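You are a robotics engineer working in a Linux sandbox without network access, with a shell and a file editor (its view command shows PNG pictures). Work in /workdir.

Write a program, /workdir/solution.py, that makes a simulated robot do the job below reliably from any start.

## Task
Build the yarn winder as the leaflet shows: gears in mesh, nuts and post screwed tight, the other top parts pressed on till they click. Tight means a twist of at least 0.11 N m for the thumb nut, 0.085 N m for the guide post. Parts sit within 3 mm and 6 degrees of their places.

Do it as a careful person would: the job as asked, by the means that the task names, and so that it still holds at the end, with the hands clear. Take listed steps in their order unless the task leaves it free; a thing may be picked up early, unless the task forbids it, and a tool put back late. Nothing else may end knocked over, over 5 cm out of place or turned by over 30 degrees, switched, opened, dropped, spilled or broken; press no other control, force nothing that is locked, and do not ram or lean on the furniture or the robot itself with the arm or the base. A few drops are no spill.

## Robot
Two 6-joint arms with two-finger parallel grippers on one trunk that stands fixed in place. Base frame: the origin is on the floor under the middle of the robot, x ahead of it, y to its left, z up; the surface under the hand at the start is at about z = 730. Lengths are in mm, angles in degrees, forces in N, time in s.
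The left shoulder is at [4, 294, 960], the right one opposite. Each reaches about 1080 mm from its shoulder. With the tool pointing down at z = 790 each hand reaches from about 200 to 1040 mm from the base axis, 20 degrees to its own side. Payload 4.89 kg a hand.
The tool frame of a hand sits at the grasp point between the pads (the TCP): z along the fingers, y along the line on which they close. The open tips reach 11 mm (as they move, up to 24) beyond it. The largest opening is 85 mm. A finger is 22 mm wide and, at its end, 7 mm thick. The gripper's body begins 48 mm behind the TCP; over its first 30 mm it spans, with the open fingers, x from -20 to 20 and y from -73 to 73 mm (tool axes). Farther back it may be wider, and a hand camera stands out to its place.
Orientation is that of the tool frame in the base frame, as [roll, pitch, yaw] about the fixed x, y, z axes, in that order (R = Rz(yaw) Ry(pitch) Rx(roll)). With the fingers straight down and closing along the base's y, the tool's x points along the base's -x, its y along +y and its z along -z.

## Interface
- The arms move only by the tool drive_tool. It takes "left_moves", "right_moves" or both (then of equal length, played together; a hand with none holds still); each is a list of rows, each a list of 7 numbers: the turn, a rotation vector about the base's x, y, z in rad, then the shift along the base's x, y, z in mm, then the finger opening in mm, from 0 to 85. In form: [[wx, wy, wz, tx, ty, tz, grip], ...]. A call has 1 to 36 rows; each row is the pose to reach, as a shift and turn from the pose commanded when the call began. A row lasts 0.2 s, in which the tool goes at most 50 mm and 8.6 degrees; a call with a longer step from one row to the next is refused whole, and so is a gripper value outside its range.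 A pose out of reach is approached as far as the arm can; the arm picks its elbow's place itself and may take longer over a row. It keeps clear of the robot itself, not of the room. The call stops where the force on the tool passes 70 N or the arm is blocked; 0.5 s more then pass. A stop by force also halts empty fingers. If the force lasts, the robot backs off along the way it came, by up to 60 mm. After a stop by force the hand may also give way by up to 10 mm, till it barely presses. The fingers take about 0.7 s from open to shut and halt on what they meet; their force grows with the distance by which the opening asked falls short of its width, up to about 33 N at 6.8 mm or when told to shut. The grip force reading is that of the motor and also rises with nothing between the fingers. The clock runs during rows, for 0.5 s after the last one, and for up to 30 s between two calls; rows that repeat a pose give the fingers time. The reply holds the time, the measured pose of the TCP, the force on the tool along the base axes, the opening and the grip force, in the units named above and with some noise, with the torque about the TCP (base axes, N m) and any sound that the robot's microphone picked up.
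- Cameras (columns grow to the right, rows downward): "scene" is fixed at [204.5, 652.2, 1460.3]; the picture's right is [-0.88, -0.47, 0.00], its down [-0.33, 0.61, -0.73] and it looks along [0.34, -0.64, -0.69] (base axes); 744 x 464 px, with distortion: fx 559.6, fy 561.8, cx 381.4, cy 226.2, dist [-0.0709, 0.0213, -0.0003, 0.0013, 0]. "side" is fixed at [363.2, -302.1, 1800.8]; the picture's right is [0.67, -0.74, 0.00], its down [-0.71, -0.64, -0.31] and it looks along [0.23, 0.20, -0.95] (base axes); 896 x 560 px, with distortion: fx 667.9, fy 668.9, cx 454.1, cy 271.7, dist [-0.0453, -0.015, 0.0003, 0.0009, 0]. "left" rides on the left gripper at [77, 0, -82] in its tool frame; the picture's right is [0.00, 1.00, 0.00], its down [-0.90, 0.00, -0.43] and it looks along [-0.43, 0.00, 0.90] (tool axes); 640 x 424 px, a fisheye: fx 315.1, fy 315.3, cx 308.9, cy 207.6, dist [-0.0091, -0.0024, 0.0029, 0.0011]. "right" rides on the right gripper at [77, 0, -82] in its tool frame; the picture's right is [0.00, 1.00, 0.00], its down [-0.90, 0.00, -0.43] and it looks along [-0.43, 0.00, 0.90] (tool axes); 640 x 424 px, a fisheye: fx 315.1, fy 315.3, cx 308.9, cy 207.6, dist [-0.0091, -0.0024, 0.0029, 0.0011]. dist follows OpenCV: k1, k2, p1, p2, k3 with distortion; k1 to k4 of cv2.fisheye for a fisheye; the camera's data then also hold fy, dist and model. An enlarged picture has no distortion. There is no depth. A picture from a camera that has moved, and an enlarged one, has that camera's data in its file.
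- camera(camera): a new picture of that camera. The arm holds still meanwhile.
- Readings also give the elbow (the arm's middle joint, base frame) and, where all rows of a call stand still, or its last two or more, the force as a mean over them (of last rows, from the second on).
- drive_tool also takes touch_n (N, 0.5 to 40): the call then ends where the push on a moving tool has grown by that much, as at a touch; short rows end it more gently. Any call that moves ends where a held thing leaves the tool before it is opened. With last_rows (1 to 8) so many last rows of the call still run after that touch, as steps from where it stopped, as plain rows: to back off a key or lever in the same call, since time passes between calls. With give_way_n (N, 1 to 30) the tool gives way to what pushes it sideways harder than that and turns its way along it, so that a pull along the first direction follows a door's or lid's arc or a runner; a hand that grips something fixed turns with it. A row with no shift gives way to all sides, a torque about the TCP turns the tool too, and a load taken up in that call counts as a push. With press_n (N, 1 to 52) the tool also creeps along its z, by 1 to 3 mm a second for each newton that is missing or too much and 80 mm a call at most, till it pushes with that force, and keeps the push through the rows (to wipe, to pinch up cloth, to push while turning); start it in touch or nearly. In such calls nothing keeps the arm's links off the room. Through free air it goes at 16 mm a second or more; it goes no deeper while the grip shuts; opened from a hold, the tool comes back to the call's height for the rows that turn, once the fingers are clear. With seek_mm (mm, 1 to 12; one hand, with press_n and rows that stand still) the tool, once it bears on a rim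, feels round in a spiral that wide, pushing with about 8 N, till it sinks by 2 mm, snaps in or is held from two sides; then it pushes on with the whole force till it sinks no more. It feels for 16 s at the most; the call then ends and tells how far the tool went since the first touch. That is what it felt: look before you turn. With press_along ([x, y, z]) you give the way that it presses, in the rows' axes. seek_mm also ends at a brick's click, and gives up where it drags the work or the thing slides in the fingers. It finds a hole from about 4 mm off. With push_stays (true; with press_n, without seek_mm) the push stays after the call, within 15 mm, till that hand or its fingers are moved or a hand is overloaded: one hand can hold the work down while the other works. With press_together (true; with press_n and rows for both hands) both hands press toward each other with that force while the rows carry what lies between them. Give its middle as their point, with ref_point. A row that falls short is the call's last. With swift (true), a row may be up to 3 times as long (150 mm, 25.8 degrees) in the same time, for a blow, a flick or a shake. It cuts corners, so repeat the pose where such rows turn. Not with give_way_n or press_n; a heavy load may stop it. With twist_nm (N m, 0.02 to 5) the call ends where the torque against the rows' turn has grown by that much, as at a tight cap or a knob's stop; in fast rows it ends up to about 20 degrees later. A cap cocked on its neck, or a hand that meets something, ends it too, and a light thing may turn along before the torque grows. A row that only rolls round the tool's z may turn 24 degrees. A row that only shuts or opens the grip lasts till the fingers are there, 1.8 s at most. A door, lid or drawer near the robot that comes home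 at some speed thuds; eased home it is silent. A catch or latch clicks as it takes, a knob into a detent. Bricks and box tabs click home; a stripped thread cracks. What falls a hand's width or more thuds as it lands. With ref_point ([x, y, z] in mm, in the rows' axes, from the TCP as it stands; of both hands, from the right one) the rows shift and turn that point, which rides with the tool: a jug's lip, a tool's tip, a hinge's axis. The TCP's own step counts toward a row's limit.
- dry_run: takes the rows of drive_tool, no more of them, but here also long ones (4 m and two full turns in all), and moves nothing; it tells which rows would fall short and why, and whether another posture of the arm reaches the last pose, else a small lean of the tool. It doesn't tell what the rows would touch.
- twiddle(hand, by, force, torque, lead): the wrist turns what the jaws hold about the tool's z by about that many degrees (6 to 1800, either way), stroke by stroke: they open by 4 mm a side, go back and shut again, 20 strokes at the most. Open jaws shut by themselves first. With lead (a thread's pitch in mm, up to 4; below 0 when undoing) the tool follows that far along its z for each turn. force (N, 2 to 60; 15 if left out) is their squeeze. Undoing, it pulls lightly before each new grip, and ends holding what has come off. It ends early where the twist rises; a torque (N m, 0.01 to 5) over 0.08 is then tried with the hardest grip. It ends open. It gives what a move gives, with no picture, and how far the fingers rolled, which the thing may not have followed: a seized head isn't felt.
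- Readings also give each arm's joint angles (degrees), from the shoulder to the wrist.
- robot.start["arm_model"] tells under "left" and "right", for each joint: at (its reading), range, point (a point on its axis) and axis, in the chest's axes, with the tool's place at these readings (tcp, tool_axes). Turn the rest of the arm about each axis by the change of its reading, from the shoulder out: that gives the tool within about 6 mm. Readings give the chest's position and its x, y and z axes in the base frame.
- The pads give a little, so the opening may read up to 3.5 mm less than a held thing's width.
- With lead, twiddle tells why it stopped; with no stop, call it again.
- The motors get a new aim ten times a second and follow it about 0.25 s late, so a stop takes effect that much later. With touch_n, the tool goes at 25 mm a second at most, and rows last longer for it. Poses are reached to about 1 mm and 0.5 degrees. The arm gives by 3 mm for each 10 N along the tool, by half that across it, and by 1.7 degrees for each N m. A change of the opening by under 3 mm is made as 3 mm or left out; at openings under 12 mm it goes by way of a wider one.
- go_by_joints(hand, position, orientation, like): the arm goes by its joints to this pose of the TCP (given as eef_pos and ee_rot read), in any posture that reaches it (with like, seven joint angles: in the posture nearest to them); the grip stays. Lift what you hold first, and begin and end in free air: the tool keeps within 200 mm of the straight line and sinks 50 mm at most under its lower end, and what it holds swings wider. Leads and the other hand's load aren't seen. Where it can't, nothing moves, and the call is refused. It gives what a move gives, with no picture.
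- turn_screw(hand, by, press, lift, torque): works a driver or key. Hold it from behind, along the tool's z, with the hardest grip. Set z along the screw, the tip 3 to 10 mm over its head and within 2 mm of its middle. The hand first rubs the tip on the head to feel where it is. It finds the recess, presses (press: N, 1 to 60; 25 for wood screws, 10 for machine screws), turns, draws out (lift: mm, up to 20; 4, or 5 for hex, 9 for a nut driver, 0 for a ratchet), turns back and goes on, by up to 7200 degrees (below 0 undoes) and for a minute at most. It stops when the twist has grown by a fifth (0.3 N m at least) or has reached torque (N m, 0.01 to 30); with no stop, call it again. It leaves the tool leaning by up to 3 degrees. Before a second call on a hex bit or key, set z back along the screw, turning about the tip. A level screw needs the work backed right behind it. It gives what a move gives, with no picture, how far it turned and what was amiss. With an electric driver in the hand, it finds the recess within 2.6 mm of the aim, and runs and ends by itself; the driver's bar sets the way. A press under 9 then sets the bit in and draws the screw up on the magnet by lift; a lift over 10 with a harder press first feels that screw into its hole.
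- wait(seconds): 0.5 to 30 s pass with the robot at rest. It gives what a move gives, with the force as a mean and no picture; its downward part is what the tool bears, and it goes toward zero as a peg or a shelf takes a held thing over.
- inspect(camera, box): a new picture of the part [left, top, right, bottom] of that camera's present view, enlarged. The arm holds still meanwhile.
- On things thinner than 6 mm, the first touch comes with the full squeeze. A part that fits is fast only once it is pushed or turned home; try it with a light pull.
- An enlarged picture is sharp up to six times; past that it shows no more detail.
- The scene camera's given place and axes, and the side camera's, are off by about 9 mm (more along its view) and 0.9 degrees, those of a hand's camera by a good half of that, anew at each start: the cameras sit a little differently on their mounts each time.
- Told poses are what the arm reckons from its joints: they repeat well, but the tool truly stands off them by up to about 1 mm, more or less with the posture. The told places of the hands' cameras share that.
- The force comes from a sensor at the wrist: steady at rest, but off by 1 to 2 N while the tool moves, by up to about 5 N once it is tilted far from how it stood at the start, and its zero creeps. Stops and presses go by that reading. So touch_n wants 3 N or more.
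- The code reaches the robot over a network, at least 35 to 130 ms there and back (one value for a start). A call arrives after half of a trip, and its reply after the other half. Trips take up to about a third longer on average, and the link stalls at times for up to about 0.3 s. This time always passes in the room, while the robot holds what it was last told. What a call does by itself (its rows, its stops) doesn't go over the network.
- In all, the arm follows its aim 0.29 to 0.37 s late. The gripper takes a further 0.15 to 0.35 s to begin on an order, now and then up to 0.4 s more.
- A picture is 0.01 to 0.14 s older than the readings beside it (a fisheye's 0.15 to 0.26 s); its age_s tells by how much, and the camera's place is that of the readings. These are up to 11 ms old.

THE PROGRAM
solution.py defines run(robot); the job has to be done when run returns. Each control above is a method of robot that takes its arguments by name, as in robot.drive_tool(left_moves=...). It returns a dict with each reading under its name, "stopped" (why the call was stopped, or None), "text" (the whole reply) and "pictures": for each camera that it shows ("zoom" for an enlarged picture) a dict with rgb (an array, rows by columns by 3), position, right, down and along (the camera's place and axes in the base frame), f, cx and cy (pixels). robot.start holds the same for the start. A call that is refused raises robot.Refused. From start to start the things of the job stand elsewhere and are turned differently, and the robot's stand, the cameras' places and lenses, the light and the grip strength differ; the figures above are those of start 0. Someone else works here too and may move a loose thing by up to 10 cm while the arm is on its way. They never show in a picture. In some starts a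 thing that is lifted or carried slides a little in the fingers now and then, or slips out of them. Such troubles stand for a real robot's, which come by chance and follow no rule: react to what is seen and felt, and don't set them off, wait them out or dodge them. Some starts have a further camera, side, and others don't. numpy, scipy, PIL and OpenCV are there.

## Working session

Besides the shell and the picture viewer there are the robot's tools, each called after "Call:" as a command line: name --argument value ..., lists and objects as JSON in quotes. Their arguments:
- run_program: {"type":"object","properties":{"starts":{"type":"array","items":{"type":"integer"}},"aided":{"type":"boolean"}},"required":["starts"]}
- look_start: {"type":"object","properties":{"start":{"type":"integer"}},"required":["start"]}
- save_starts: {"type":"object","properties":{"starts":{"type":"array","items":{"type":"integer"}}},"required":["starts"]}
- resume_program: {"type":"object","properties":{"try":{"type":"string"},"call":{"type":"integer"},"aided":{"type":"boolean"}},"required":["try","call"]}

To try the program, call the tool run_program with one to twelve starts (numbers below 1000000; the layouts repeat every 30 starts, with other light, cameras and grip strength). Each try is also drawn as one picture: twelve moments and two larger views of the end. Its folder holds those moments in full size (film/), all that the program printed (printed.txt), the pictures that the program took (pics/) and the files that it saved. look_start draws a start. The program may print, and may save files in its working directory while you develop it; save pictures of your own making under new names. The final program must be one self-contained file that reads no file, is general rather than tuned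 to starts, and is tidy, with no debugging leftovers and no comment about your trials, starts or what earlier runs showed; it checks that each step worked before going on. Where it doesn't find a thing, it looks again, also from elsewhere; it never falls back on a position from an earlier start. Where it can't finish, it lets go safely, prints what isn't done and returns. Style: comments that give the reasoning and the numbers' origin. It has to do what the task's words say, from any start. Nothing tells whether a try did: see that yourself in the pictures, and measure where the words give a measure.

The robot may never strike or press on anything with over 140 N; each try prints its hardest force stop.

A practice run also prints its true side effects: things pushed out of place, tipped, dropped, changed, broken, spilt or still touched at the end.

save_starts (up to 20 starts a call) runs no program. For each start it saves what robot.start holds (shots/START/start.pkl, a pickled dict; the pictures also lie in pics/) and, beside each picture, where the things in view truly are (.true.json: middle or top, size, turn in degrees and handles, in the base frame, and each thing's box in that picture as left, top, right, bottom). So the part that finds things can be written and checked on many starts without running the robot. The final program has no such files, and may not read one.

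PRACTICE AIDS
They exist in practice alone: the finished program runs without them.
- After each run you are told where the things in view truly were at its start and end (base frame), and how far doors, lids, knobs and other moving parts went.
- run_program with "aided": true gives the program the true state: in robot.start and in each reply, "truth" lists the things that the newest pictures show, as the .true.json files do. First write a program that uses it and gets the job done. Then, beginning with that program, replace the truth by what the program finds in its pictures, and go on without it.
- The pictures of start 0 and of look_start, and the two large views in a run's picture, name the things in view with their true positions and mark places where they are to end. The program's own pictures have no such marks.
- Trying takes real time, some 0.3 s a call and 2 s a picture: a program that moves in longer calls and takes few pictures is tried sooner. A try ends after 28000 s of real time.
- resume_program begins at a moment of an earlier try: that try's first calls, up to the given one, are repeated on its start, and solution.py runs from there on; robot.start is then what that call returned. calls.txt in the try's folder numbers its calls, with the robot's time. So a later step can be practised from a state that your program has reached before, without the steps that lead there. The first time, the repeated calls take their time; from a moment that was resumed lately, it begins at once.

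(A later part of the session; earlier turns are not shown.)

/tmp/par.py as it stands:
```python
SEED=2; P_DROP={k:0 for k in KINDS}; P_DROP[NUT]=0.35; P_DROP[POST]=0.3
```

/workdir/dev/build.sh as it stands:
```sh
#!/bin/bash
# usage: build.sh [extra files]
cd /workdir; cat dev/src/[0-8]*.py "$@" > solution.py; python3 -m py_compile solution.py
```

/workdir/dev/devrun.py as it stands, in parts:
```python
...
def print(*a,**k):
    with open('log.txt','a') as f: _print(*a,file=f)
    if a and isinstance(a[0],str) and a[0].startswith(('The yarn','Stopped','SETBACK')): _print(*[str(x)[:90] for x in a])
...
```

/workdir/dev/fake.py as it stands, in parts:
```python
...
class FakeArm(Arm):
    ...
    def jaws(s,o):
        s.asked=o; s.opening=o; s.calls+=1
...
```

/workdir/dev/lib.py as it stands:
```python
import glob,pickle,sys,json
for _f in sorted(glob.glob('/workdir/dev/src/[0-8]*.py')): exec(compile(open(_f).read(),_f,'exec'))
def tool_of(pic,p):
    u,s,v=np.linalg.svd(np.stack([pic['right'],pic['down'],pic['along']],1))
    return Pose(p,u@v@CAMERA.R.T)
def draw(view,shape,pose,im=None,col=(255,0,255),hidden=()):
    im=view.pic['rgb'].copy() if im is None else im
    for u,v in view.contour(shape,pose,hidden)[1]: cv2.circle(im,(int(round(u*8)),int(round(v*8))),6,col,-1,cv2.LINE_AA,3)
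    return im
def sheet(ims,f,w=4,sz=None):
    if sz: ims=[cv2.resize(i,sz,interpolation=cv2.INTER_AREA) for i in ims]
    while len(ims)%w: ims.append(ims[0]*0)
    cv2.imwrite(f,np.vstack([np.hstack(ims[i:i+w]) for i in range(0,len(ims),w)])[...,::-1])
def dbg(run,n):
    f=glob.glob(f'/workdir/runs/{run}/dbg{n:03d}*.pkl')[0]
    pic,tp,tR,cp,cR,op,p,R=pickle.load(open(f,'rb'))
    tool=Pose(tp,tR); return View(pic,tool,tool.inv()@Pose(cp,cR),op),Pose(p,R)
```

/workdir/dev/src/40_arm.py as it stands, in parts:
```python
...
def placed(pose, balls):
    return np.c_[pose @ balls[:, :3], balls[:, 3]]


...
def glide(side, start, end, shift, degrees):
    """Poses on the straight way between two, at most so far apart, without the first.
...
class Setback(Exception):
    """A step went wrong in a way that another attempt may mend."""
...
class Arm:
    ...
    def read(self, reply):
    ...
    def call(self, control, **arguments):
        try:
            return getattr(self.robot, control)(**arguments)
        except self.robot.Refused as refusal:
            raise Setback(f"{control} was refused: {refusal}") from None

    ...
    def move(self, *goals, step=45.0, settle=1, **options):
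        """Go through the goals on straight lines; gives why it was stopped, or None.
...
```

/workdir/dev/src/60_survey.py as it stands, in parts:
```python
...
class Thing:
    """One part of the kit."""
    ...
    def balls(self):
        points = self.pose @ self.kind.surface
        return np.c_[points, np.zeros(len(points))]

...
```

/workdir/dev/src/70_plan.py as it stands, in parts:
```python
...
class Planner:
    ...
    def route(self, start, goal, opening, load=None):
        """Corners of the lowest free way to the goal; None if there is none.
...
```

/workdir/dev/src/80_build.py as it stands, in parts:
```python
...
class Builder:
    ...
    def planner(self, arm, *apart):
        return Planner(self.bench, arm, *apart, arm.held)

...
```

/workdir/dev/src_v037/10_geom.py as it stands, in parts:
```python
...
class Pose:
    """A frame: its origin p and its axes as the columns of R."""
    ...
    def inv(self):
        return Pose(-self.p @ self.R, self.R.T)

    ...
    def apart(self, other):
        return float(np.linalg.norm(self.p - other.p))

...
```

```bash
cd /workdir && cp -r dev/src dev/src_v038 && cat > dev/inject2.py <<'EOF'
# dev only: let parts drop in motion anywhere along their way
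_travel=Builder.travel
_rng=[None]; _dropped=collections.Counter()
def travel(self,arm,goal):
    if _rng[0] is None: _rng[0]=np.random.default_rng(int(abs(arm.tool.p).sum()*10+abs(self.arms[1].tool.p).sum()*10)%100000+SEED)
    rng=_rng[0]
    if arm.held and self.bench and _dropped[arm.held.kind.name]<arm.held.kind.count and self.setbacks==0 and rng.random()<P_DROP.get(arm.held.kind,0.3)*min(1,arm.tool.apart(goal)/250):
        load=placed(arm.hold,Thing(arm.held.kind,Pose([0,0,0])).balls())
        corners=self.planner(arm).route(arm.tool,goal,arm.opening,load)
        if corners:
            poses=[p for a,b in zip([arm.tool]+corners,corners) for p in glide(arm.side,a,b,45,8)][:19]
            _dropped[arm.held.kind.name]+=1
            i=int(rng.integers(0,len(poses)))
            way=poses[:i+3]; way+=way[-1:]*2
            rows=[[*Rotation.from_matrix(p.R@arm.tool.R.T).as_rotvec(),*(p.p-arm.tool.p),arm.asked if k<i else arm.width+8] for k,p in enumerate(way)]
            print("INJECT",arm.held.kind.name,(arm.base.inv()@poses[i]@arm.hold).p.round(),i,len(poses))
            arm.read(arm.call("drive_tool",**{arm.name+"_moves":np.round(rows,5).tolist()}))
            a=arm.asked; arm.asked=arm.width+8
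            if i>=len(poses)-2: arm.move(arm.tool+25*Z)
            arm.jaws(a)
            raise Setback("injected")
    return _travel(self,arm,goal)
Builder.travel=travel
EOF
echo "SEED=5; P_DROP={k:0.35 for k in KINDS}; P_DROP.update({SMALL:0.6,MIDDLE:0.6,LARGE:0.6,PLATTER:0.6,SPACER:0.3,NUT:0.3})" > /tmp/par.py; dev/build.sh dev/devrun.py /tmp/par.py dev/inject2.py
```

```text
(no output)
```

Call:
run_program --starts '[90,91,92,93,94,95,96,97]' --aided true

```text
start 90: the program ran to its end; ended at 1615 s after 626 calls; force stops 0; side effects: none; picture: runs/039_start90/film.png
truly, at the start (base frame, mm): gear spacer middle [609.0, -443.0, 735.0], turned 133.0 degrees; gear spacer middle [812.0, -411.0, 735.0], turned 45.0 degrees; gear spacer middle [550.0, -279.0, 735.0], turned 164.0 degrees; large gear middle [659.0, -246.0, 745.0], turned 26.0 degrees; middle gear middle [447.0, -79.0, 741.0], turned 4.0 degrees; small gear middle [765.0, -67.0, 755.0], turned -28.0 degrees; thumb nut middle [501.0, -12.0, 736.0], turned -32.0 degrees; thumb nut middle [583.0, 300.0, 736.0], turned -140.0 degrees; thumb nut middle [618.0, 397.0, 736.0], turned -115.0 degrees; crank handle middle [497.0, -189.0, 741.0], turned -105.0 degrees; yarn platter middle [606.0, 193.0, 738.0], turned 49.0 degrees; winding cone middle [450.0, 225.0, 752.0], turned -55.0 degrees; tension spool middle [920.0, -283.0, 741.0], turned -139.0 degrees; guide post middle [748.0, 134.0, 740.0], turned 129.0 degrees; guide eye middle [817.0, 295.0, 738.0], turned -145.0 degrees; yarn winder leaflet middle [917.0, -32.0, 863.0], turned -90.0 degrees
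truly, at the end (base frame, mm): gear spacer middle [620.0, -32.0, 755.0], turned 160.0 degrees; gear spacer middle [620.0, 13.0, 755.0], turned 19.0 degrees; gear spacer middle [620.0, -105.0, 755.0], turned -179.0 degrees; large gear middle [620.0, -105.0, 775.0], turned -88.0 degrees; middle gear middle [620.0, -32.0, 771.0], turned 16.0 degrees; small gear middle [620.0, 14.0, 785.0], turned -29.0 degrees; thumb nut middle [620.0, -32.0, 789.0], turned 159.0 degrees; thumb nut middle [620.0, -105.0, 789.0], turned 160.0 degrees; thumb nut middle [620.0, 14.0, 824.0], turned 170.0 degrees; crank handle middle [621.0, -136.0, 797.0], turned 27.0 degrees; yarn platter middle [620.0, 14.0, 808.0], turned 31.0 degrees; winding cone middle [620.0, 14.0, 850.0], turned -60.0 degrees; tension spool middle [655.0, 102.0, 765.0], turned -97.0 degrees; guide post middle [590.0, 102.0, 791.0], turned -44.0 degrees; guide eye middle [590.0, 102.0, 838.0], turned -91.0 degrees; braiding bobbin middle [555.0, 467.0, 748.0], turned -90.0 degrees
SETBACK injected
SETBACK the spacer slipped from the fingers
SETBACK injected
SETBACK the thumb nut slipped from the fingers
SETBACK injected
SETBACK the platter slipped from the fingers
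SETBACK injected
SETBACK the tension spool slipped from the fingers
The yarn winder is built.

start 91: the program ran to its end; ended at 2002 s after 776 calls; force stops 0; side effects: none; picture: runs/039_start91/film.png
truly, at the start (base frame, mm): gear spacer middle [748.0, -109.0, 735.0], turned 29.0 degrees; gear spacer middle [715.0, -182.0, 735.0], turned -12.0 degrees; gear spacer middle [869.0, -218.0, 735.0], turned -67.0 degrees; large gear middle [686.0, -282.0, 745.0], turned 157.0 degrees; middle gear middle [559.0, -163.0, 741.0], turned -112.0 degrees; small gear middle [752.0, -418.0, 755.0], turned 92.0 degrees; thumb nut middle [892.0, 317.0, 736.0], turned 12.0 degrees; thumb nut middle [766.0, 230.0, 736.0], turned 95.0 degrees; thumb nut middle [815.0, 377.0, 736.0], turned -101.0 degrees; crank handle middle [478.0, -385.0, 741.0], turned 148.0 degrees; yarn platter middle [785.0, 123.0, 738.0], turned 159.0 degrees; winding cone middle [507.0, 234.0, 752.0], turned 140.0 degrees; tension spool middle [571.0, -365.0, 741.0], turned -67.0 degrees; guide post middle [517.0, 60.0, 740.0], turned -90.0 degrees; guide eye middle [622.0, 216.0, 738.0], turned 7.0 degrees
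truly, at the end (base frame, mm): gear spacer middle [670.0, -105.0, 755.0], turned -8.0 degrees; gear spacer middle [670.0, -32.0, 755.0], turned -58.0 degrees; gear spacer middle [670.0, 13.0, 755.0], turned -115.0 degrees; large gear middle [670.0, -105.0, 775.0], turned -90.0 degrees; middle gear middle [670.0, -32.0, 771.0], turned -102.0 degrees; small gear middle [670.0, 14.0, 785.0], turned 91.0 degrees; thumb nut middle [670.0, -105.0, 790.0], turned -5.0 degrees; thumb nut middle [670.0, -32.0, 789.0], turned 64.0 degrees; thumb nut middle [670.0, 14.0, 824.0], turned -132.0 degrees; crank handle middle [670.0, -136.0, 797.0], turned 140.0 degrees; yarn platter middle [670.0, 14.0, 808.0], turned 174.0 degrees; winding cone middle [670.0, 14.0, 850.0], turned -74.0 degrees; tension spool middle [705.0, 102.0, 765.0], turned 1.0 degrees; guide post middle [640.0, 102.0, 791.0], turned 63.0 degrees; guide eye middle [640.0, 102.0, 838.0], turned 90.0 degrees; braiding bobbin middle [605.0, 467.0, 748.0], turned -90.0 degrees
SETBACK the small gear isn't where it was
SETBACK injected
SETBACK the middle gear slipped from the fingers
SETBACK injected
SETBACK the large gear slipped from the fingers
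SETBACK the tension spool doesn't take hold on its pin
SETBACK injected
SETBACK the guide eye slipped from the fingers
SETBACK injected
SETBACK the winding cone slipped from the fingers
The yarn winder is built.

start 92: the program ran to its end; ended at 1566 s after 606 calls; force stops 0; side effects: none; picture: runs/039_start92/film.png
truly, at the start (base frame, mm): gear spacer middle [621.0, -365.0, 735.0], turned -56.0 degrees; gear spacer middle [593.0, -81.0, 735.0], turned -121.0 degrees; gear spacer middle [500.0, -440.0, 735.0], turned -37.0 degrees; large gear middle [655.0, -256.0, 745.0], turned -33.0 degrees; middle gear middle [937.0, -441.0, 741.0], turned -40.0 degrees; small gear middle [814.0, -257.0, 755.0], turned -26.0 degrees; thumb nut middle [759.0, -89.0, 736.0], turned -88.0 degrees; thumb nut middle [583.0, -18.0, 736.0], turned 58.0 degrees; thumb nut middle [829.0, 87.0, 736.0], turned 138.0 degrees; crank handle middle [964.0, -298.0, 741.0], turned 62.0 degrees; yarn platter middle [745.0, 207.0, 738.0], turned -9.0 degrees; winding cone middle [529.0, 119.0, 752.0], turned 47.0 degrees; tension spool middle [767.0, -401.0, 741.0], turned -110.0 degrees; guide post middle [604.0, 241.0, 740.0], turned 35.0 degrees; guide eye middle [831.0, 315.0, 738.0], turned 134.0 degrees
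truly, at the end (base frame, mm): gear spacer middle [670.0, -32.0, 755.0], turned -27.0 degrees; gear spacer middle [670.0, -105.0, 755.0], turned -120.0 degrees; gear spacer middle [670.0, 13.0, 755.0], turned -5.0 degrees; large gear middle [670.0, -105.0, 775.0], turned -89.0 degrees; middle gear middle [670.0, -32.0, 771.0], turned 78.0 degrees; small gear middle [670.0, 13.0, 785.0], turned 0.0 degrees; thumb nut middle [670.0, -105.0, 789.0], turned -27.0 degrees; thumb nut middle [670.0, -32.0, 790.0], turned 104.0 degrees; thumb nut middle [670.0, 14.0, 824.0], turned 108.0 degrees; crank handle middle [670.0, -136.0, 797.0], turned 30.0 degrees; yarn platter middle [670.0, 13.0, 808.0], turned -7.0 degrees; winding cone middle [670.0, 13.0, 850.0], turned 7.0 degrees; tension spool middle [705.0, 102.0, 765.0], turned -78.0 degrees; guide post middle [640.0, 102.0, 791.0], turned 62.0 degrees; guide eye middle [640.0, 102.0, 838.0], turned -90.0 degrees; braiding bobbin middle [605.0, 467.0, 748.0], turned -90.0 degrees
SETBACK injected
SETBACK the spacer slipped from the fingers
SETBACK injected
SETBACK the small gear slipped from the fingers
SETBACK injected
SETBACK the middle gear slipped from the fingers
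SETBACK injected
SETBACK the guide eye slipped from the fingers
SETBACK injected
SETBACK the winding cone slipped from the fingers
The yarn winder is built.

start 93: the program ran to its end; ended at 3190 s after 1158 calls; force stops 0; side effects: yw cone on the floor; picture: runs/039_start93/film.png
truly, at the start (base frame, mm): gear spacer middle [845.0, -278.0, 735.0], turned 37.0 degrees; gear spacer middle [969.0, -419.0, 735.0], turned -105.0 degrees; gear spacer middle [619.0, -221.0, 735.0], turned 132.0 degrees; large gear middle [856.0, -366.0, 745.0], turned -14.0 degrees; middle gear middle [720.0, -552.0, 741.0], turned 143.0 degrees; small gear middle [662.0, -430.0, 755.0], turned 54.0 degrees; thumb nut middle [533.0, -19.0, 736.0], turned -92.0 degrees; thumb nut middle [932.0, 273.0, 736.0], turned 134.0 degrees; thumb nut middle [513.0, 103.0, 736.0], turned -29.0 degrees; crank handle middle [1070.0, -418.0, 741.0], turned 17.0 degrees; yarn platter middle [779.0, 207.0, 738.0], turned -46.0 degrees; winding cone middle [659.0, 24.0, 752.0], turned 156.0 degrees; tension spool middle [1006.0, -350.0, 741.0], turned 84.0 degrees; guide post middle [884.0, -98.0, 740.0], turned 115.0 degrees; guide eye middle [599.0, 96.0, 738.0], turned -8.0 degrees
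truly, at the end (base frame, mm): gear spacer middle [770.0, -206.0, 755.0], turned 82.0 degrees; gear spacer middle [770.0, -86.0, 755.0], turned -92.0 degrees; gear spacer middle [770.0, -133.0, 755.0], turned -27.0 degrees; large gear middle [770.0, -205.0, 775.0], turned -91.0 degrees; middle gear middle [770.0, -132.0, 771.0], turned -120.0 degrees; small gear middle [770.0, -86.0, 785.0], turned 91.0 degrees; thumb nut middle [770.0, -132.0, 789.0], turned -77.0 degrees; thumb nut middle [770.0, -87.0, 824.0], turned 104.0 degrees; thumb nut middle [770.0, -205.0, 789.0], turned 40.0 degrees; crank handle middle [1070.0, -418.0, 741.0], turned 17.0 degrees; yarn platter middle [770.0, -86.0, 808.0], turned -84.0 degrees; winding cone middle [311.0, -518.0, 22.0], turned -92.0 degrees; tension spool middle [805.0, 2.0, 765.0], turned -134.0 degrees; guide post middle [740.0, 2.0, 791.0], turned -67.0 degrees; guide eye middle [740.0, 2.0, 838.0], turned 91.0 degrees
SETBACK injected
SETBACK the spacer slipped from the fingers
SETBACK the spacer isn't what the jaws shut on
SETBACK injected
SETBACK the middle gear slipped from the fingers
SETBACK injected
SETBACK the large gear slipped from the fingers
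SETBACK injected
SETBACK the thumb nut slipped from the fingers
SETBACK injected
SETBACK the platter slipped from the fingers
SETBACK injected
SETBACK the tension spool slipped from the fingers
SETBACK the tension spool doesn't take hold on its pin
SETBACK injected
SETBACK the guide eye slipped from the fingers
SETBACK injected
SETBACK the winding cone slipped from the fingers
SETBACK no winding cone is to be seen
SETBACK no winding cone is to be seen
SETBACK no winding cone is to be seen
SETBACK no winding cone is to be seen
SETBACK no winding cone is to be seen
SETBACK no winding cone is to be seen
SETBACK no winding cone is to be seen
SETBACK no winding cone is to be seen
SETBACK no winding cone is to be seen
SETBACK no winding cone is to be seen
Stopped because no winding cone is to be seen. Not done: winding cone on the tall axle, cr

start 94: the program ran to its end; ended at 1728 s after 688 calls; force stops 0; side effects: none; picture: runs/039_start94/film.png
truly, at the start (base frame, mm): gear spacer middle [749.0, -564.0, 735.0], turned -153.0 degrees; gear spacer middle [573.0, -449.0, 735.0], turned -159.0 degrees; gear spacer middle [730.0, -222.0, 735.0], turned 68.0 degrees; large gear middle [431.0, -222.0, 745.0], turned -99.0 degrees; middle gear middle [668.0, -444.0, 741.0], turned 32.0 degrees; small gear middle [821.0, -481.0, 755.0], turned -73.0 degrees; thumb nut middle [808.0, 140.0, 736.0], turned -80.0 degrees; thumb nut middle [746.0, -80.0, 736.0], turned -6.0 degrees; thumb nut middle [679.0, 45.0, 736.0], turned 51.0 degrees; crank handle middle [743.0, -340.0, 741.0], turned 86.0 degrees; yarn platter middle [501.0, -58.0, 738.0], turned 109.0 degrees; winding cone middle [878.0, 226.0, 752.0], turned -70.0 degrees; tension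 spool middle [359.0, -369.0, 741.0], turned -96.0 degrees; guide post middle [751.0, 59.0, 740.0], turned -141.0 degrees; guide eye middle [481.0, 293.0, 738.0], turned -108.0 degrees
truly, at the end (base frame, mm): gear spacer middle [620.0, -87.0, 755.0], turned -89.0 degrees; gear spacer middle [620.0, -132.0, 755.0], turned -86.0 degrees; gear spacer middle [620.0, -205.0, 755.0], turned 84.0 degrees; large gear middle [620.0, -205.0, 775.0], turned -91.0 degrees; middle gear middle [620.0, -132.0, 771.0], turned 79.0 degrees; small gear middle [620.0, -86.0, 785.0], turned -60.0 degrees; thumb nut middle [620.0, -87.0, 824.0], turned -50.0 degrees; thumb nut middle [620.0, -132.0, 789.0], turned 24.0 degrees; thumb nut middle [620.0, -205.0, 789.0], turned 36.0 degrees; crank handle middle [619.0, -236.0, 797.0], turned 100.0 degrees; yarn platter middle [620.0, -86.0, 808.0], turned 89.0 degrees; winding cone middle [620.0, -86.0, 850.0], turned 26.0 degrees; tension spool middle [655.0, 2.0, 765.0], turned -12.0 degrees; guide post middle [590.0, 2.0, 791.0], turned 37.0 degrees; guide eye middle [590.0, 2.0, 838.0], turned -89.0 degrees; braiding bobbin middle [555.0, 433.0, 748.0], turned -90.0 degrees
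SETBACK injected
SETBACK the spacer slipped from the fingers
SETBACK the middle gear isn't what the jaws shut on
SETBACK injected
SETBACK the large gear slipped from the fingers
SETBACK injected
SETBACK the platter slipped from the fingers
SETBACK injected
SETBACK the winding cone slipped from the fingers
The yarn winder is built.

start 95: the program ran to its end; ended at 2601 s after 1023 calls; force stops 0; side effects: none; picture: runs/039_start95/film.png
truly, at the start (base frame, mm): gear spacer middle [448.0, -219.0, 735.0], turned -32.0 degrees; gear spacer middle [780.0, -346.0, 735.0], turned -63.0 degrees; gear spacer middle [585.0, -182.0, 735.0], turned 84.0 degrees; large gear middle [680.0, -320.0, 745.0], turned -74.0 degrees; middle gear middle [814.0, -509.0, 741.0], turned -138.0 degrees; small gear middle [795.0, -252.0, 755.0], turned 142.0 degrees; thumb nut middle [595.0, 358.0, 736.0], turned -47.0 degrees; thumb nut middle [469.0, 130.0, 736.0], turned 120.0 degrees; thumb nut middle [849.0, 55.0, 736.0], turned 168.0 degrees; crank handle middle [851.0, -95.0, 741.0], turned 27.0 degrees; yarn platter middle [872.0, 343.0, 738.0], turned -76.0 degrees; winding cone middle [630.0, 187.0, 752.0], turned 76.0 degrees; tension spool middle [865.0, -384.0, 741.0], turned 104.0 degrees; guide post middle [849.0, 232.0, 740.0], turned 113.0 degrees; guide eye middle [520.0, 69.0, 738.0], turned 25.0 degrees; braiding bobbin middle [655.0, 417.0, 748.0], turned -90.0 degrees
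truly, at the end (base frame, mm): gear spacer middle [720.0, -37.0, 755.0], turned 16.0 degrees; gear spacer middle [720.0, -82.0, 755.0], turned -104.0 degrees; gear spacer middle [720.0, -155.0, 755.0], turned 140.0 degrees; large gear middle [720.0, -155.0, 775.0], turned -88.0 degrees; middle gear middle [720.0, -82.0, 771.0], turned -161.0 degrees; small gear middle [720.0, -36.0, 785.0], turned -120.0 degrees; thumb nut middle [720.0, -155.0, 789.0], turned -153.0 degrees; thumb nut middle [720.0, -37.0, 824.0], turned -20.0 degrees; thumb nut middle [720.0, -82.0, 789.0], turned 120.0 degrees; crank handle middle [721.0, -186.0, 797.0], turned 71.0 degrees; yarn platter middle [720.0, -36.0, 808.0], turned -56.0 degrees; winding cone middle [720.0, -36.0, 850.0], turned -60.0 degrees; tension spool middle [755.0, 52.0, 765.0], turned -2.0 degrees; guide post middle [690.0, 52.0, 791.0], turned 70.0 degrees; guide eye middle [690.0, 52.0, 838.0], turned -91.0 degrees; braiding bobbin middle [655.0, 417.0, 748.0], turned -90.0 degrees
SETBACK injected
SETBACK the spacer slipped from the fingers
SETBACK injected
SETBACK the spacer slipped from the fingers
SETBACK injected
SETBACK the middle gear slipped from the fingers
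SETBACK the middle gear slipped from the fingers
SETBACK injected
SETBACK the large gear slipped from the fingers
SETBACK injected
SETBACK the thumb nut slipped from the fingers
SETBACK the thumb nut slipped from the fingers
SETBACK injected
SETBACK the platter slipped from the fingers
SETBACK injected
SETBACK the guide post slipped from the fingers
SETBACK the tension spool doesn't take hold on its pin
SETBACK the hand was stopped on its way: stopped in row 7 (right hand): the held thing left the to
SETBACK the guide eye slipped from the fingers
SETBACK injected
SETBACK the crank handle slipped from the fingers
The yarn winder is built.

start 96: the program ran to its end; ended at 1527 s after 631 calls; force stops 0; side effects: none; picture: runs/039_start96/film.png
truly, at the start (base frame, mm): gear spacer middle [701.0, -277.0, 735.0], turned -134.0 degrees; gear spacer middle [715.0, -160.0, 735.0], turned 70.0 degrees; gear spacer middle [604.0, -565.0, 735.0], turned -48.0 degrees; large gear middle [429.0, -352.0, 745.0], turned 61.0 degrees; middle gear middle [803.0, -468.0, 741.0], turned -46.0 degrees; small gear middle [534.0, -207.0, 755.0], turned 65.0 degrees; thumb nut middle [543.0, -109.0, 736.0], turned 129.0 degrees; thumb nut middle [638.0, 226.0, 736.0], turned -175.0 degrees; thumb nut middle [417.0, 265.0, 736.0], turned 175.0 degrees; crank handle middle [431.0, -244.0, 741.0], turned -46.0 degrees; yarn platter middle [708.0, 72.0, 738.0], turned 46.0 degrees; winding cone middle [726.0, -57.0, 752.0], turned 0.0 degrees; tension spool middle [767.0, -386.0, 741.0], turned 125.0 degrees; guide post middle [851.0, 237.0, 740.0], turned -10.0 degrees; guide eye middle [430.0, 157.0, 738.0], turned 18.0 degrees
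truly, at the end (base frame, mm): gear spacer middle [620.0, -132.0, 755.0], turned -60.0 degrees; gear spacer middle [620.0, -205.0, 755.0], turned 70.0 degrees; gear spacer middle [620.0, -86.0, 755.0], turned 18.0 degrees; large gear middle [433.0, -271.0, 739.0], turned -161.0 degrees; middle gear middle [620.0, -132.0, 771.0], turned 100.0 degrees; small gear middle [620.0, -86.0, 785.0], turned 60.0 degrees; thumb nut middle [543.0, -109.0, 736.0], turned 129.0 degrees; thumb nut middle [638.0, 226.0, 736.0], turned -175.0 degrees; thumb nut middle [417.0, 265.0, 736.0], turned 175.0 degrees; crank handle middle [402.0, -326.0, 741.0], turned -72.0 degrees; yarn platter middle [708.0, 72.0, 738.0], turned 46.0 degrees; winding cone middle [726.0, -57.0, 752.0], turned 0.0 degrees; tension spool middle [767.0, -391.0, 741.0], turned 141.0 degrees; guide post middle [851.0, 237.0, 740.0], turned -10.0 degrees; guide eye middle [430.0, 157.0, 738.0], turned 18.0 degrees; braiding bobbin middle [555.0, 367.0, 748.0], turned -90.0 degrees
SETBACK injected
SETBACK the spacer slipped from the fingers
SETBACK injected
SETBACK the small gear slipped from the fingers
SETBACK the small gear isn't what the jaws shut on
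SETBACK injected
SETBACK the middle gear slipped from the fingers
SETBACK injected
SETBACK the large gear slipped from the fingers
SETBACK the large gear isn't where it was
SETBACK the large gear isn't where it was
SETBACK the large gear isn't where it was
SETBACK the large gear isn't where it was
SETBACK the large gear isn't where it was
SETBACK the large gear isn't where it was
SETBACK the large gear isn't where it was
SETBACK the large gear isn't where it was
SETBACK the large gear isn't where it was
SETBACK the large gear isn't where it was
Stopped because the large gear isn't where it was. Not done: large gear on the right axle,

start 97: the program ran to its end; ended at 726 s after 356 calls; force stops 0; side effects: none; picture: runs/039_start97/film.png
truly, at the start (base frame, mm): gear spacer middle [570.0, -319.0, 735.0], turned 38.0 degrees; gear spacer middle [527.0, -182.0, 735.0], turned 154.0 degrees; gear spacer middle [549.0, -475.0, 735.0], turned -138.0 degrees; large gear middle [736.0, -220.0, 745.0], turned 165.0 degrees; middle gear middle [422.0, -480.0, 741.0], turned -1.0 degrees; small gear middle [743.0, -394.0, 755.0], turned -44.0 degrees; thumb nut middle [690.0, 205.0, 736.0], turned -15.0 degrees; thumb nut middle [374.0, 57.0, 736.0], turned -129.0 degrees; thumb nut middle [491.0, 0.0, 736.0], turned 133.0 degrees; crank handle middle [398.0, -329.0, 741.0], turned 71.0 degrees; yarn platter middle [682.0, 117.0, 738.0], turned 15.0 degrees; winding cone middle [424.0, 236.0, 752.0], turned -169.0 degrees; tension spool middle [870.0, -417.0, 741.0], turned -86.0 degrees; guide post middle [466.0, 109.0, 740.0], turned -41.0 degrees; guide eye middle [768.0, -17.0, 738.0], turned 73.0 degrees
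truly, at the end (base frame, mm): gear spacer middle [620.0, -132.0, 755.0], turned 82.0 degrees; gear spacer middle [620.0, -205.0, 755.0], turned 168.0 degrees; gear spacer middle [620.0, -86.0, 755.0], turned -131.0 degrees; large gear middle [736.0, -220.0, 745.0], turned 164.0 degrees; middle gear middle [422.0, -480.0, 741.0], turned -1.0 degrees; small gear middle [725.0, -141.0, 745.0], turned -103.0 degrees; thumb nut middle [690.0, 205.0, 736.0], turned -15.0 degrees; thumb nut middle [374.0, 57.0, 736.0], turned -129.0 degrees; thumb nut middle [491.0, 0.0, 736.0], turned 133.0 degrees; crank handle middle [398.0, -329.0, 741.0], turned 71.0 degrees; yarn platter middle [682.0, 117.0, 738.0], turned 15.0 degrees; winding cone middle [424.0, 236.0, 752.0], turned -169.0 degrees; tension spool middle [870.0, -417.0, 741.0], turned -86.0 degrees; guide post middle [466.0, 109.0, 740.0], turned -41.0 degrees; guide eye middle [768.0, -17.0, 738.0], turned 73.0 degrees; braiding bobbin middle [555.0, 367.0, 748.0], turned -90.0 degrees
SETBACK injected
SETBACK the small gear slipped from the fingers
SETBACK the small gear isn't what the jaws shut on
SETBACK the small gear isn't what the jaws shut on
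SETBACK the small gear isn't what the jaws shut on
SETBACK the small gear isn't what the jaws shut on
SETBACK the small gear isn't what the jaws shut on
SETBACK the small gear isn't what the jaws shut on
SETBACK the small gear isn't what the jaws shut on
SETBACK the small gear isn't what the jaws shut on
SETBACK the small gear isn't what the jaws shut on
SETBACK the small gear isn't what the jaws shut on
Stopped because the small gear isn't what the jaws shut on. Not done: small gear on the ta
```

```bash
cd /workdir; grep -n "INJECT" -A28 runs/039_start97/log.txt | grep -v "same " | cut -c1-200 | head -50; ls runs/039_start97/pics | tail -5
```

```text
69:INJECT small gear [ 31. -17. 101.] 8 12
70-   [ 107 heard thud ]
71-SETBACK injected
72-SETBACK the small gear slipped from the fingers
73-struck guide post 0.15 T:[2.6 2.  0.4] tilt 92/92 yaw -41.0/132
74-perched small gear 11 8 0.39 [ 724.1 -139.3  744.9] T:[0.9 0.3 0.1] tilt 107/107 yaw -104.0/166
75-   took guide post False 0.29 [465. 107. 740.] T:[0.8 1.8 0.4] tilt 92/92 yaw -41.0/144
76-looked for small gear [] [[724.0, -139.0, 746.0]] 0
77-locate small gear right [ 723.3 -138.8  745.4] 0.5 T:[ 1.7 -0.2 -0.4] tilt 107/107 yaw -104.0/166
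78-plan shift right (0, -118, 0, False, False) 38 [ 453. -131.  753.]
79-locate small gear right [ 722.5 -138.7  745.4] 0.48 T:[ 2.5 -0.3 -0.4] tilt 107/107 yaw -104.0/165
80-grip 35.7 24.0 35.5 [-0.5  0.2 -0.3] [0.0, -0.2, 0.6]
81-SETBACK the small gear isn't what the jaws shut on
82-perched small gear 12 8 0.35 [ 724.3 -139.7  745. ] T:[0.7 0.7 0. ] tilt 107/107 yaw -104.0/166
83-looked for small gear [] [[724.0, -140.0, 746.0]] 0
84-locate small gear right [ 723.8 -140.2  745.4] 0.49 T:[ 1.2  1.2 -0.4] tilt 107/107 yaw -104.0/166
85-plan shift right (180, 130, 0, False, False) 38 [ 478. -144.  753.]
86-locate small gear right [ 725.7 -139.6  745.4] 0.48 T:[-0.7  0.6 -0.4] tilt 107/107 yaw -104.0/165
87-grip 35.7 24.0 36.1 [-0.1 -0.4  0.1] [-0.5, -0.4, 0.3]
88-SETBACK the small gear isn't what the jaws shut on
89-   took small gear False 0.31 [ 724. -139.  746.] T:[ 1.  -0.9 -1. ] tilt 107/107 yaw -104.0/168
90-looked for small gear [] [[724.0, -139.0, 746.0]] 0
91-locate small gear right [ 723.4 -139.9  745.4] 0.49 T:[ 1.6 -0.1 -0.4] tilt 107/107 yaw -104.0/166
92-plan shift right (180, 130, 0, False, False) 38 [ 478. -144.  753.]
93-locate small gear right [ 725.5 -140.2  745.4] 0.47 T:[-0.5  0.2 -0.4] tilt 107/107 yaw -104.0/165
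94-grip 35.7 24.0 36.1 [-0.   0.1 -0.2] [-0.4, -1.0, 0.7]
95-SETBACK the small gear isn't what the jaws shut on
96-perched small gear 13 4 0.41 [ 724.1 -140.1  744.1] T:[0.9 0.1 0.9] tilt 107/107 yaw -104.0/167
97-looked for small gear [] [[724.0, -140.0, 746.0]] 0
389_zoom.png
392_zoom.json
392_zoom.png
395_zoom.json
395_zoom.png
```

View /workdir/runs/039_start97/film.png

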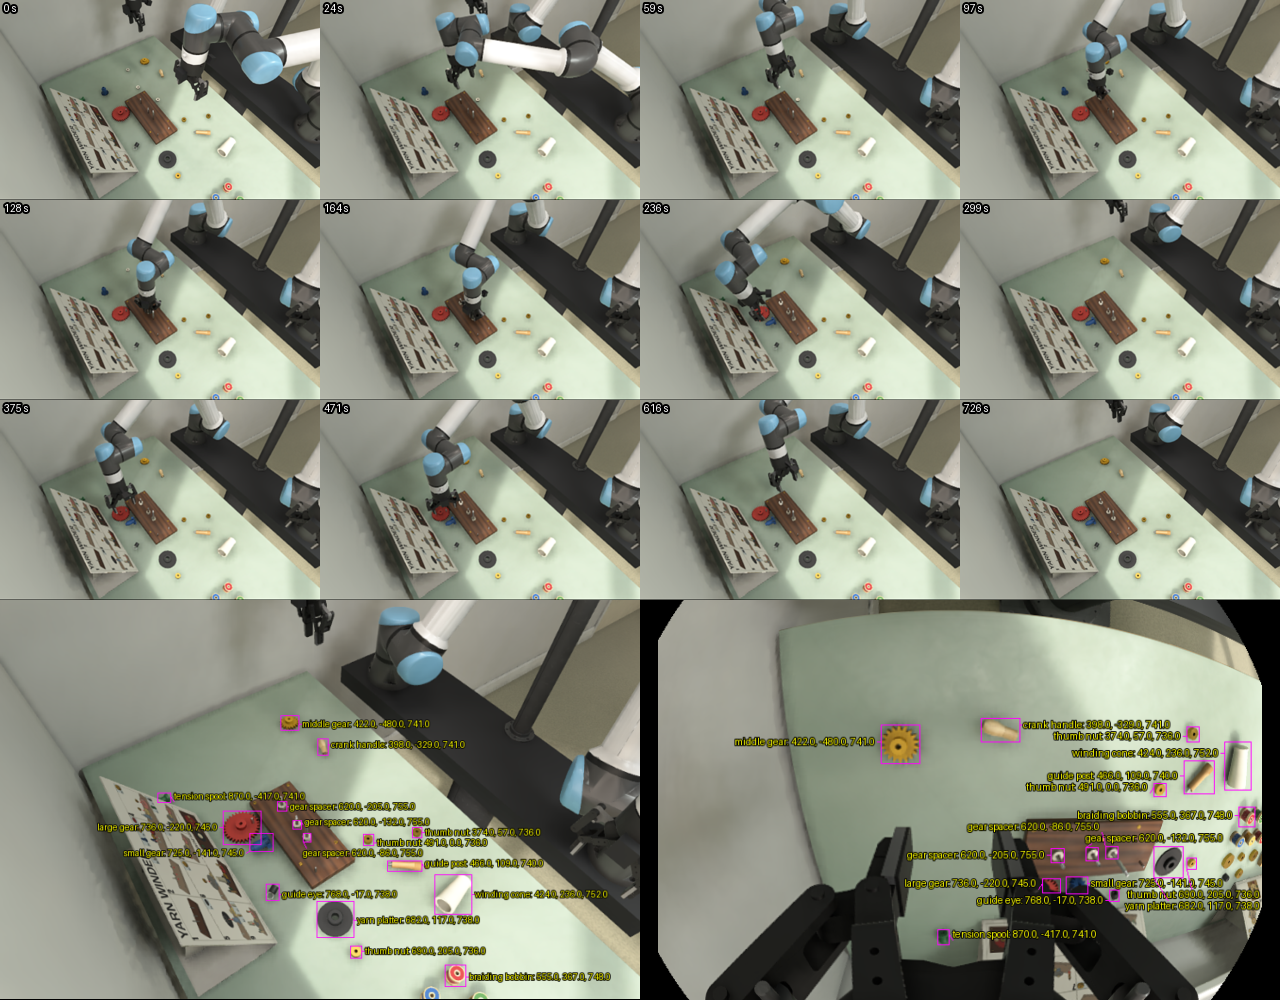

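```bash
cd /workdir && grep -n "INJECT large" -B6 -A22 runs/039_start96/log.txt | grep -v "same " | cut -c1-200; grep -n "INJECT winding" -B12 -A8 runs/039_start93/log.txt | grep -v "same " | cut -c1-200; grep -h INJECT runs/039_*/log.txt | cut -c1-100; ls runs/039_start96/dbg*lost.jpg
```

```text
177-plan mount right (15, 0, 0, False, False) 42 [ 620. -204.  760.]
178-locate large gear right [ 429.1 -351.8  741.3] 0.59 T:[-0.1 -0.2 -0.3] tilt 0/0 yaw 61.0/61
179-grip 28.1 28 32.4 [-0.5  0.2 -0.7] [0.6, 0.0, 0.8]
182-hold large gear 0.72 [ 0.54  0.22 -0.22] [ 0.  -0.1  0. ] 28.1 T:[ 0.  -0.1 -0.1] tilt 0/0 yaw 61.0/61 dbg 31
183:INJECT large gear [ -71. -113.   67.] 13 19
184-SETBACK injected
185-SETBACK the large gear slipped from the fingers
186-struck crank handle 0.0 T:[  5.8 -38.9   0.1] tilt 86/86 yaw -72.0/180
187-perched large gear 32 8 0.01 [ 525.7 -147.1  842. ] T:[ -96.3 -124.  -104.8] tilt 169/64 yaw -161.0/-131
188-   took large gear False 0.16 [ 433. -273.  741.] T:[-0.   1.7 -5.9] tilt 169/0 yaw -161.0/-4
189-   took thumb nut False 0.58 [639. 227. 736.] T:[-1.2 -0.5 -0.4] tilt 0/0 yaw -175.0/0
190-   took thumb nut False 0.57 [417. 267. 736.] T:[-0.1 -1.8 -0.4] tilt 0/0 yaw 175.0/0
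191-   took winding cone False 0.46 [728. -57. 752.] T:[-2.3  0.3 -0.2] tilt 94/94 yaw 0.0/-96
192-   took thumb nut False 0.55 [ 543. -108.  736.] T:[-0.2 -0.8 -0.4] tilt 0/0 yaw 129.0/0
193-   took platter False 0.53 [708.  68. 738.] T:[-0.   3.5  0.1] tilt 0/0 yaw 46.0/0
194-   took guide post False 0.39 [848. 239. 740.] T:[ 2.9 -2.5 -0. ] tilt 92/92 yaw -10.0/-108
195-   took guide eye False 0.33 [429. 158. 738.] T:[ 0.5 -0.6 -0.3] tilt 98/98 yaw 18.0/156
196-   took tension spool False 0.33 [ 767. -391.  742.] T:[ 0.2  0.2 -0.9] tilt 90/90 yaw 141.0/48
197-   took crank handle True 0.32 [ 402. -327.  741.] T:[-0.3  0.9  0.1] tilt 86/86 yaw -72.0/-156
198-perched large gear 33 4 0.22 [ 435.3 -269.6  749.3] T:[ -2.4  -1.6 -14.3] tilt 169/3 yaw -161.0/127
199-looked for large gear ['large gear'] [] 20
200-perched large gear 34 8 0.02 [ 526.2 -147.6  847.2] T:[ -96.4 -123.5 -110.6] tilt 169/53 yaw -161.0/-158
201-   took large gear False 0.16 [ 433. -273.  741.] T:[ 0.1  1.8 -5.9] tilt 169/0 yaw -161.0/-4
202-looked for large gear [] [[433.0, -273.0, 741.0]] 17
203-locate large gear right [ 436.8 -270.3  741.2] 0.18 T:[-3.8 -0.7 -6.2] tilt 169/0 yaw -161.0/129
204-SETBACK the large gear isn't where it was
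205-perched large gear 36 4 0.16 [ 436.1 -270.6  742.4] T:[-2.7 -1.2 -7.3] tilt 169/12 yaw -161.0/128
469-   [ 752 heard snap ]
470-press 20 [741.7   1.4 879.1] None [-3.8, -0.5, 20.9]
471-SHORT 753 right 6 0.2 from [742.   1. 879.] at [741.   1. 879.] to [742.   1. 885.] lean [-0. -0.  0.] yaw -15 [22.1, 48.4, 0.0, 59.6, 107.8, 90.1, 37.4] [351.8, -294.1, 1242.0] | 
472-seen guide eye on the front stud [ 0.33 -0.06 -1.49] 0.5 0.55 T:[-1.1  0.8  0.7] tilt 0/0 yaw 91.0/90
473-== checkpoint guide eye on the front stud call 758 cpu 145
474-locate winding cone right [659.7  22.9 752. ] 0.58 T:[-0.7  1.1 -0. ] tilt 94/94 yaw 156.0/-112
475-plan stand left (180, 58, 0, False, False) 51 [605. -67. 730.]
476-locate winding cone left [659.3  24.6 752.4] 0.49 T:[-0.3 -0.6 -0.4] tilt 94/94 yaw 156.0/-112
477-grip 42.3 42.7 24.4 [-0.5 -0.   0.2] [-0.2, 0.4, 1.8]
480-hold winding cone 0.47 [ 2.37 -0.47 -1.43] [ 0.   0.6 -0. ] 42.3 T:[ 0.2 -2.8  0.2] tilt 94/93 yaw 156.0/-113 dbg 79
481:INJECT winding cone [-99.  99.  16.] 12 19
482-   [ 772 heard thud ]
483-SETBACK injected
484-SETBACK the winding cone slipped from the fingers
485-   took crank handle False 0.36 [1070. -421.  741.] T:[-0.5  2.7 -0.2] tilt 86/86 yaw 17.0/-168
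486-perched winding cone 80 8 0.12 [ 854.7 -100.1  859.3] T:[-543.7 -417.9 -837.3] tilt 94/95 yaw -92.0/-98
487-looked for winding cone ['winding cone'] [] 15
488-perched winding cone 81 8 0.22 [881.9  17.4 846.3] T:[-570.9 -535.4 -824.3] tilt 94/61 yaw -92.0/137
489-   took crank handle False 0.36 [1070. -420.  741.] T:[-0.2  1.6 -0.2] tilt 86/86 yaw 17.0/-168
INJECT spacer [ -96. -309.   -1.] 2 4
INJECT thumb nut [-79.  28.  66.] 2 6
INJECT platter [  0.  60. 101.] 7 9
INJECT tension spool [-109. -262.   42.] 17 19
INJECT middle gear [-96. -97.  87.] 3 11
INJECT large gear [   6. -118.   67.] 11 18
INJECT guide eye [-108.  217.    7.] 1 5
INJECT winding cone [-131.  127.   13.] 0 12
INJECT spacer [-118. -126.  101.] 4 11
INJECT small gear [ 143. -211.   29.] 0 11
INJECT middle gear [-130. -106.   35.] 11 14
INJECT guide eye [-86. 323.  -1.] 18 19
INJECT winding cone [-172.  135.   54.] 0 19
INJECT spacer [-76. -30.  66.] 4 9
INJECT middle gear [ -88. -301.   -3.] 4 10
INJECT large gear [  0. -59.  67.] 11 13
INJECT thumb nut [-86.  44.  67.] 7 12
INJECT platter [  5. 228. 101.] 5 11
INJECT tension spool [ 157. -204.   -1.] 2 12
INJECT guide eye [-167.    0.   31.] 0 9
INJECT winding cone [-99.  99.  16.] 12 19
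INJECT spacer [ -18. -105.   67.] 6 11
INJECT large gear [ -0. -59.  51.] 7 8
INJECT platter [-0. 60. 86.] 6 7
INJECT winding cone [-98. 333.  24.] 7 9
INJECT spacer [-0. 14. 66.] 8 10
INJECT spacer [-238. -100.  101.] 3 12
INJECT middle gear [ 0. 14. 51.] 7 9
INJECT large gear [ -31. -182.   66.] 2 7
INJECT thumb nut [ -0. -59.  52.] 11 12
INJECT platter [ 76. 249. 101.] 7 14
INJECT guide post [ 12. 167.  52.] 12 19
INJECT crank handle [154.  14.  81.] 1 15
INJECT spacer [-41.  56. 101.] 6 9
INJECT small gear [-86. -60. 101.] 2 11
INJECT middle gear [ 122. -210.   86.] 5 13
INJECT large gear [ -71. -113.   67.] 13 19
INJECT small gear [ 31. -17. 101.] 8 12
runs/039_start96/dbg035lost.jpg
runs/039_start96/dbg038lost.jpg
runs/039_start96/dbg039lost.jpg
runs/039_start96/dbg043lost.jpg
runs/039_start96/dbg044lost.jpg
runs/039_start96/dbg046lost.jpg
runs/039_start96/dbg047lost.jpg
runs/039_start96/dbg050lost.jpg
runs/039_start96/dbg053lost.jpg
runs/039_start96/dbg055lost.jpg
```

```bash
cd /workdir && python3 - <<'EOF'
exec(open('/workdir/dev/lib.py').read())
ims=[dbg('039_start96',n)[0].pic['rgb'] for n in (35,38,39,43,46,50)]
sheet(ims,'/tmp/o.png',3,(420,420))
EOF
```

```text
(no output)
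```

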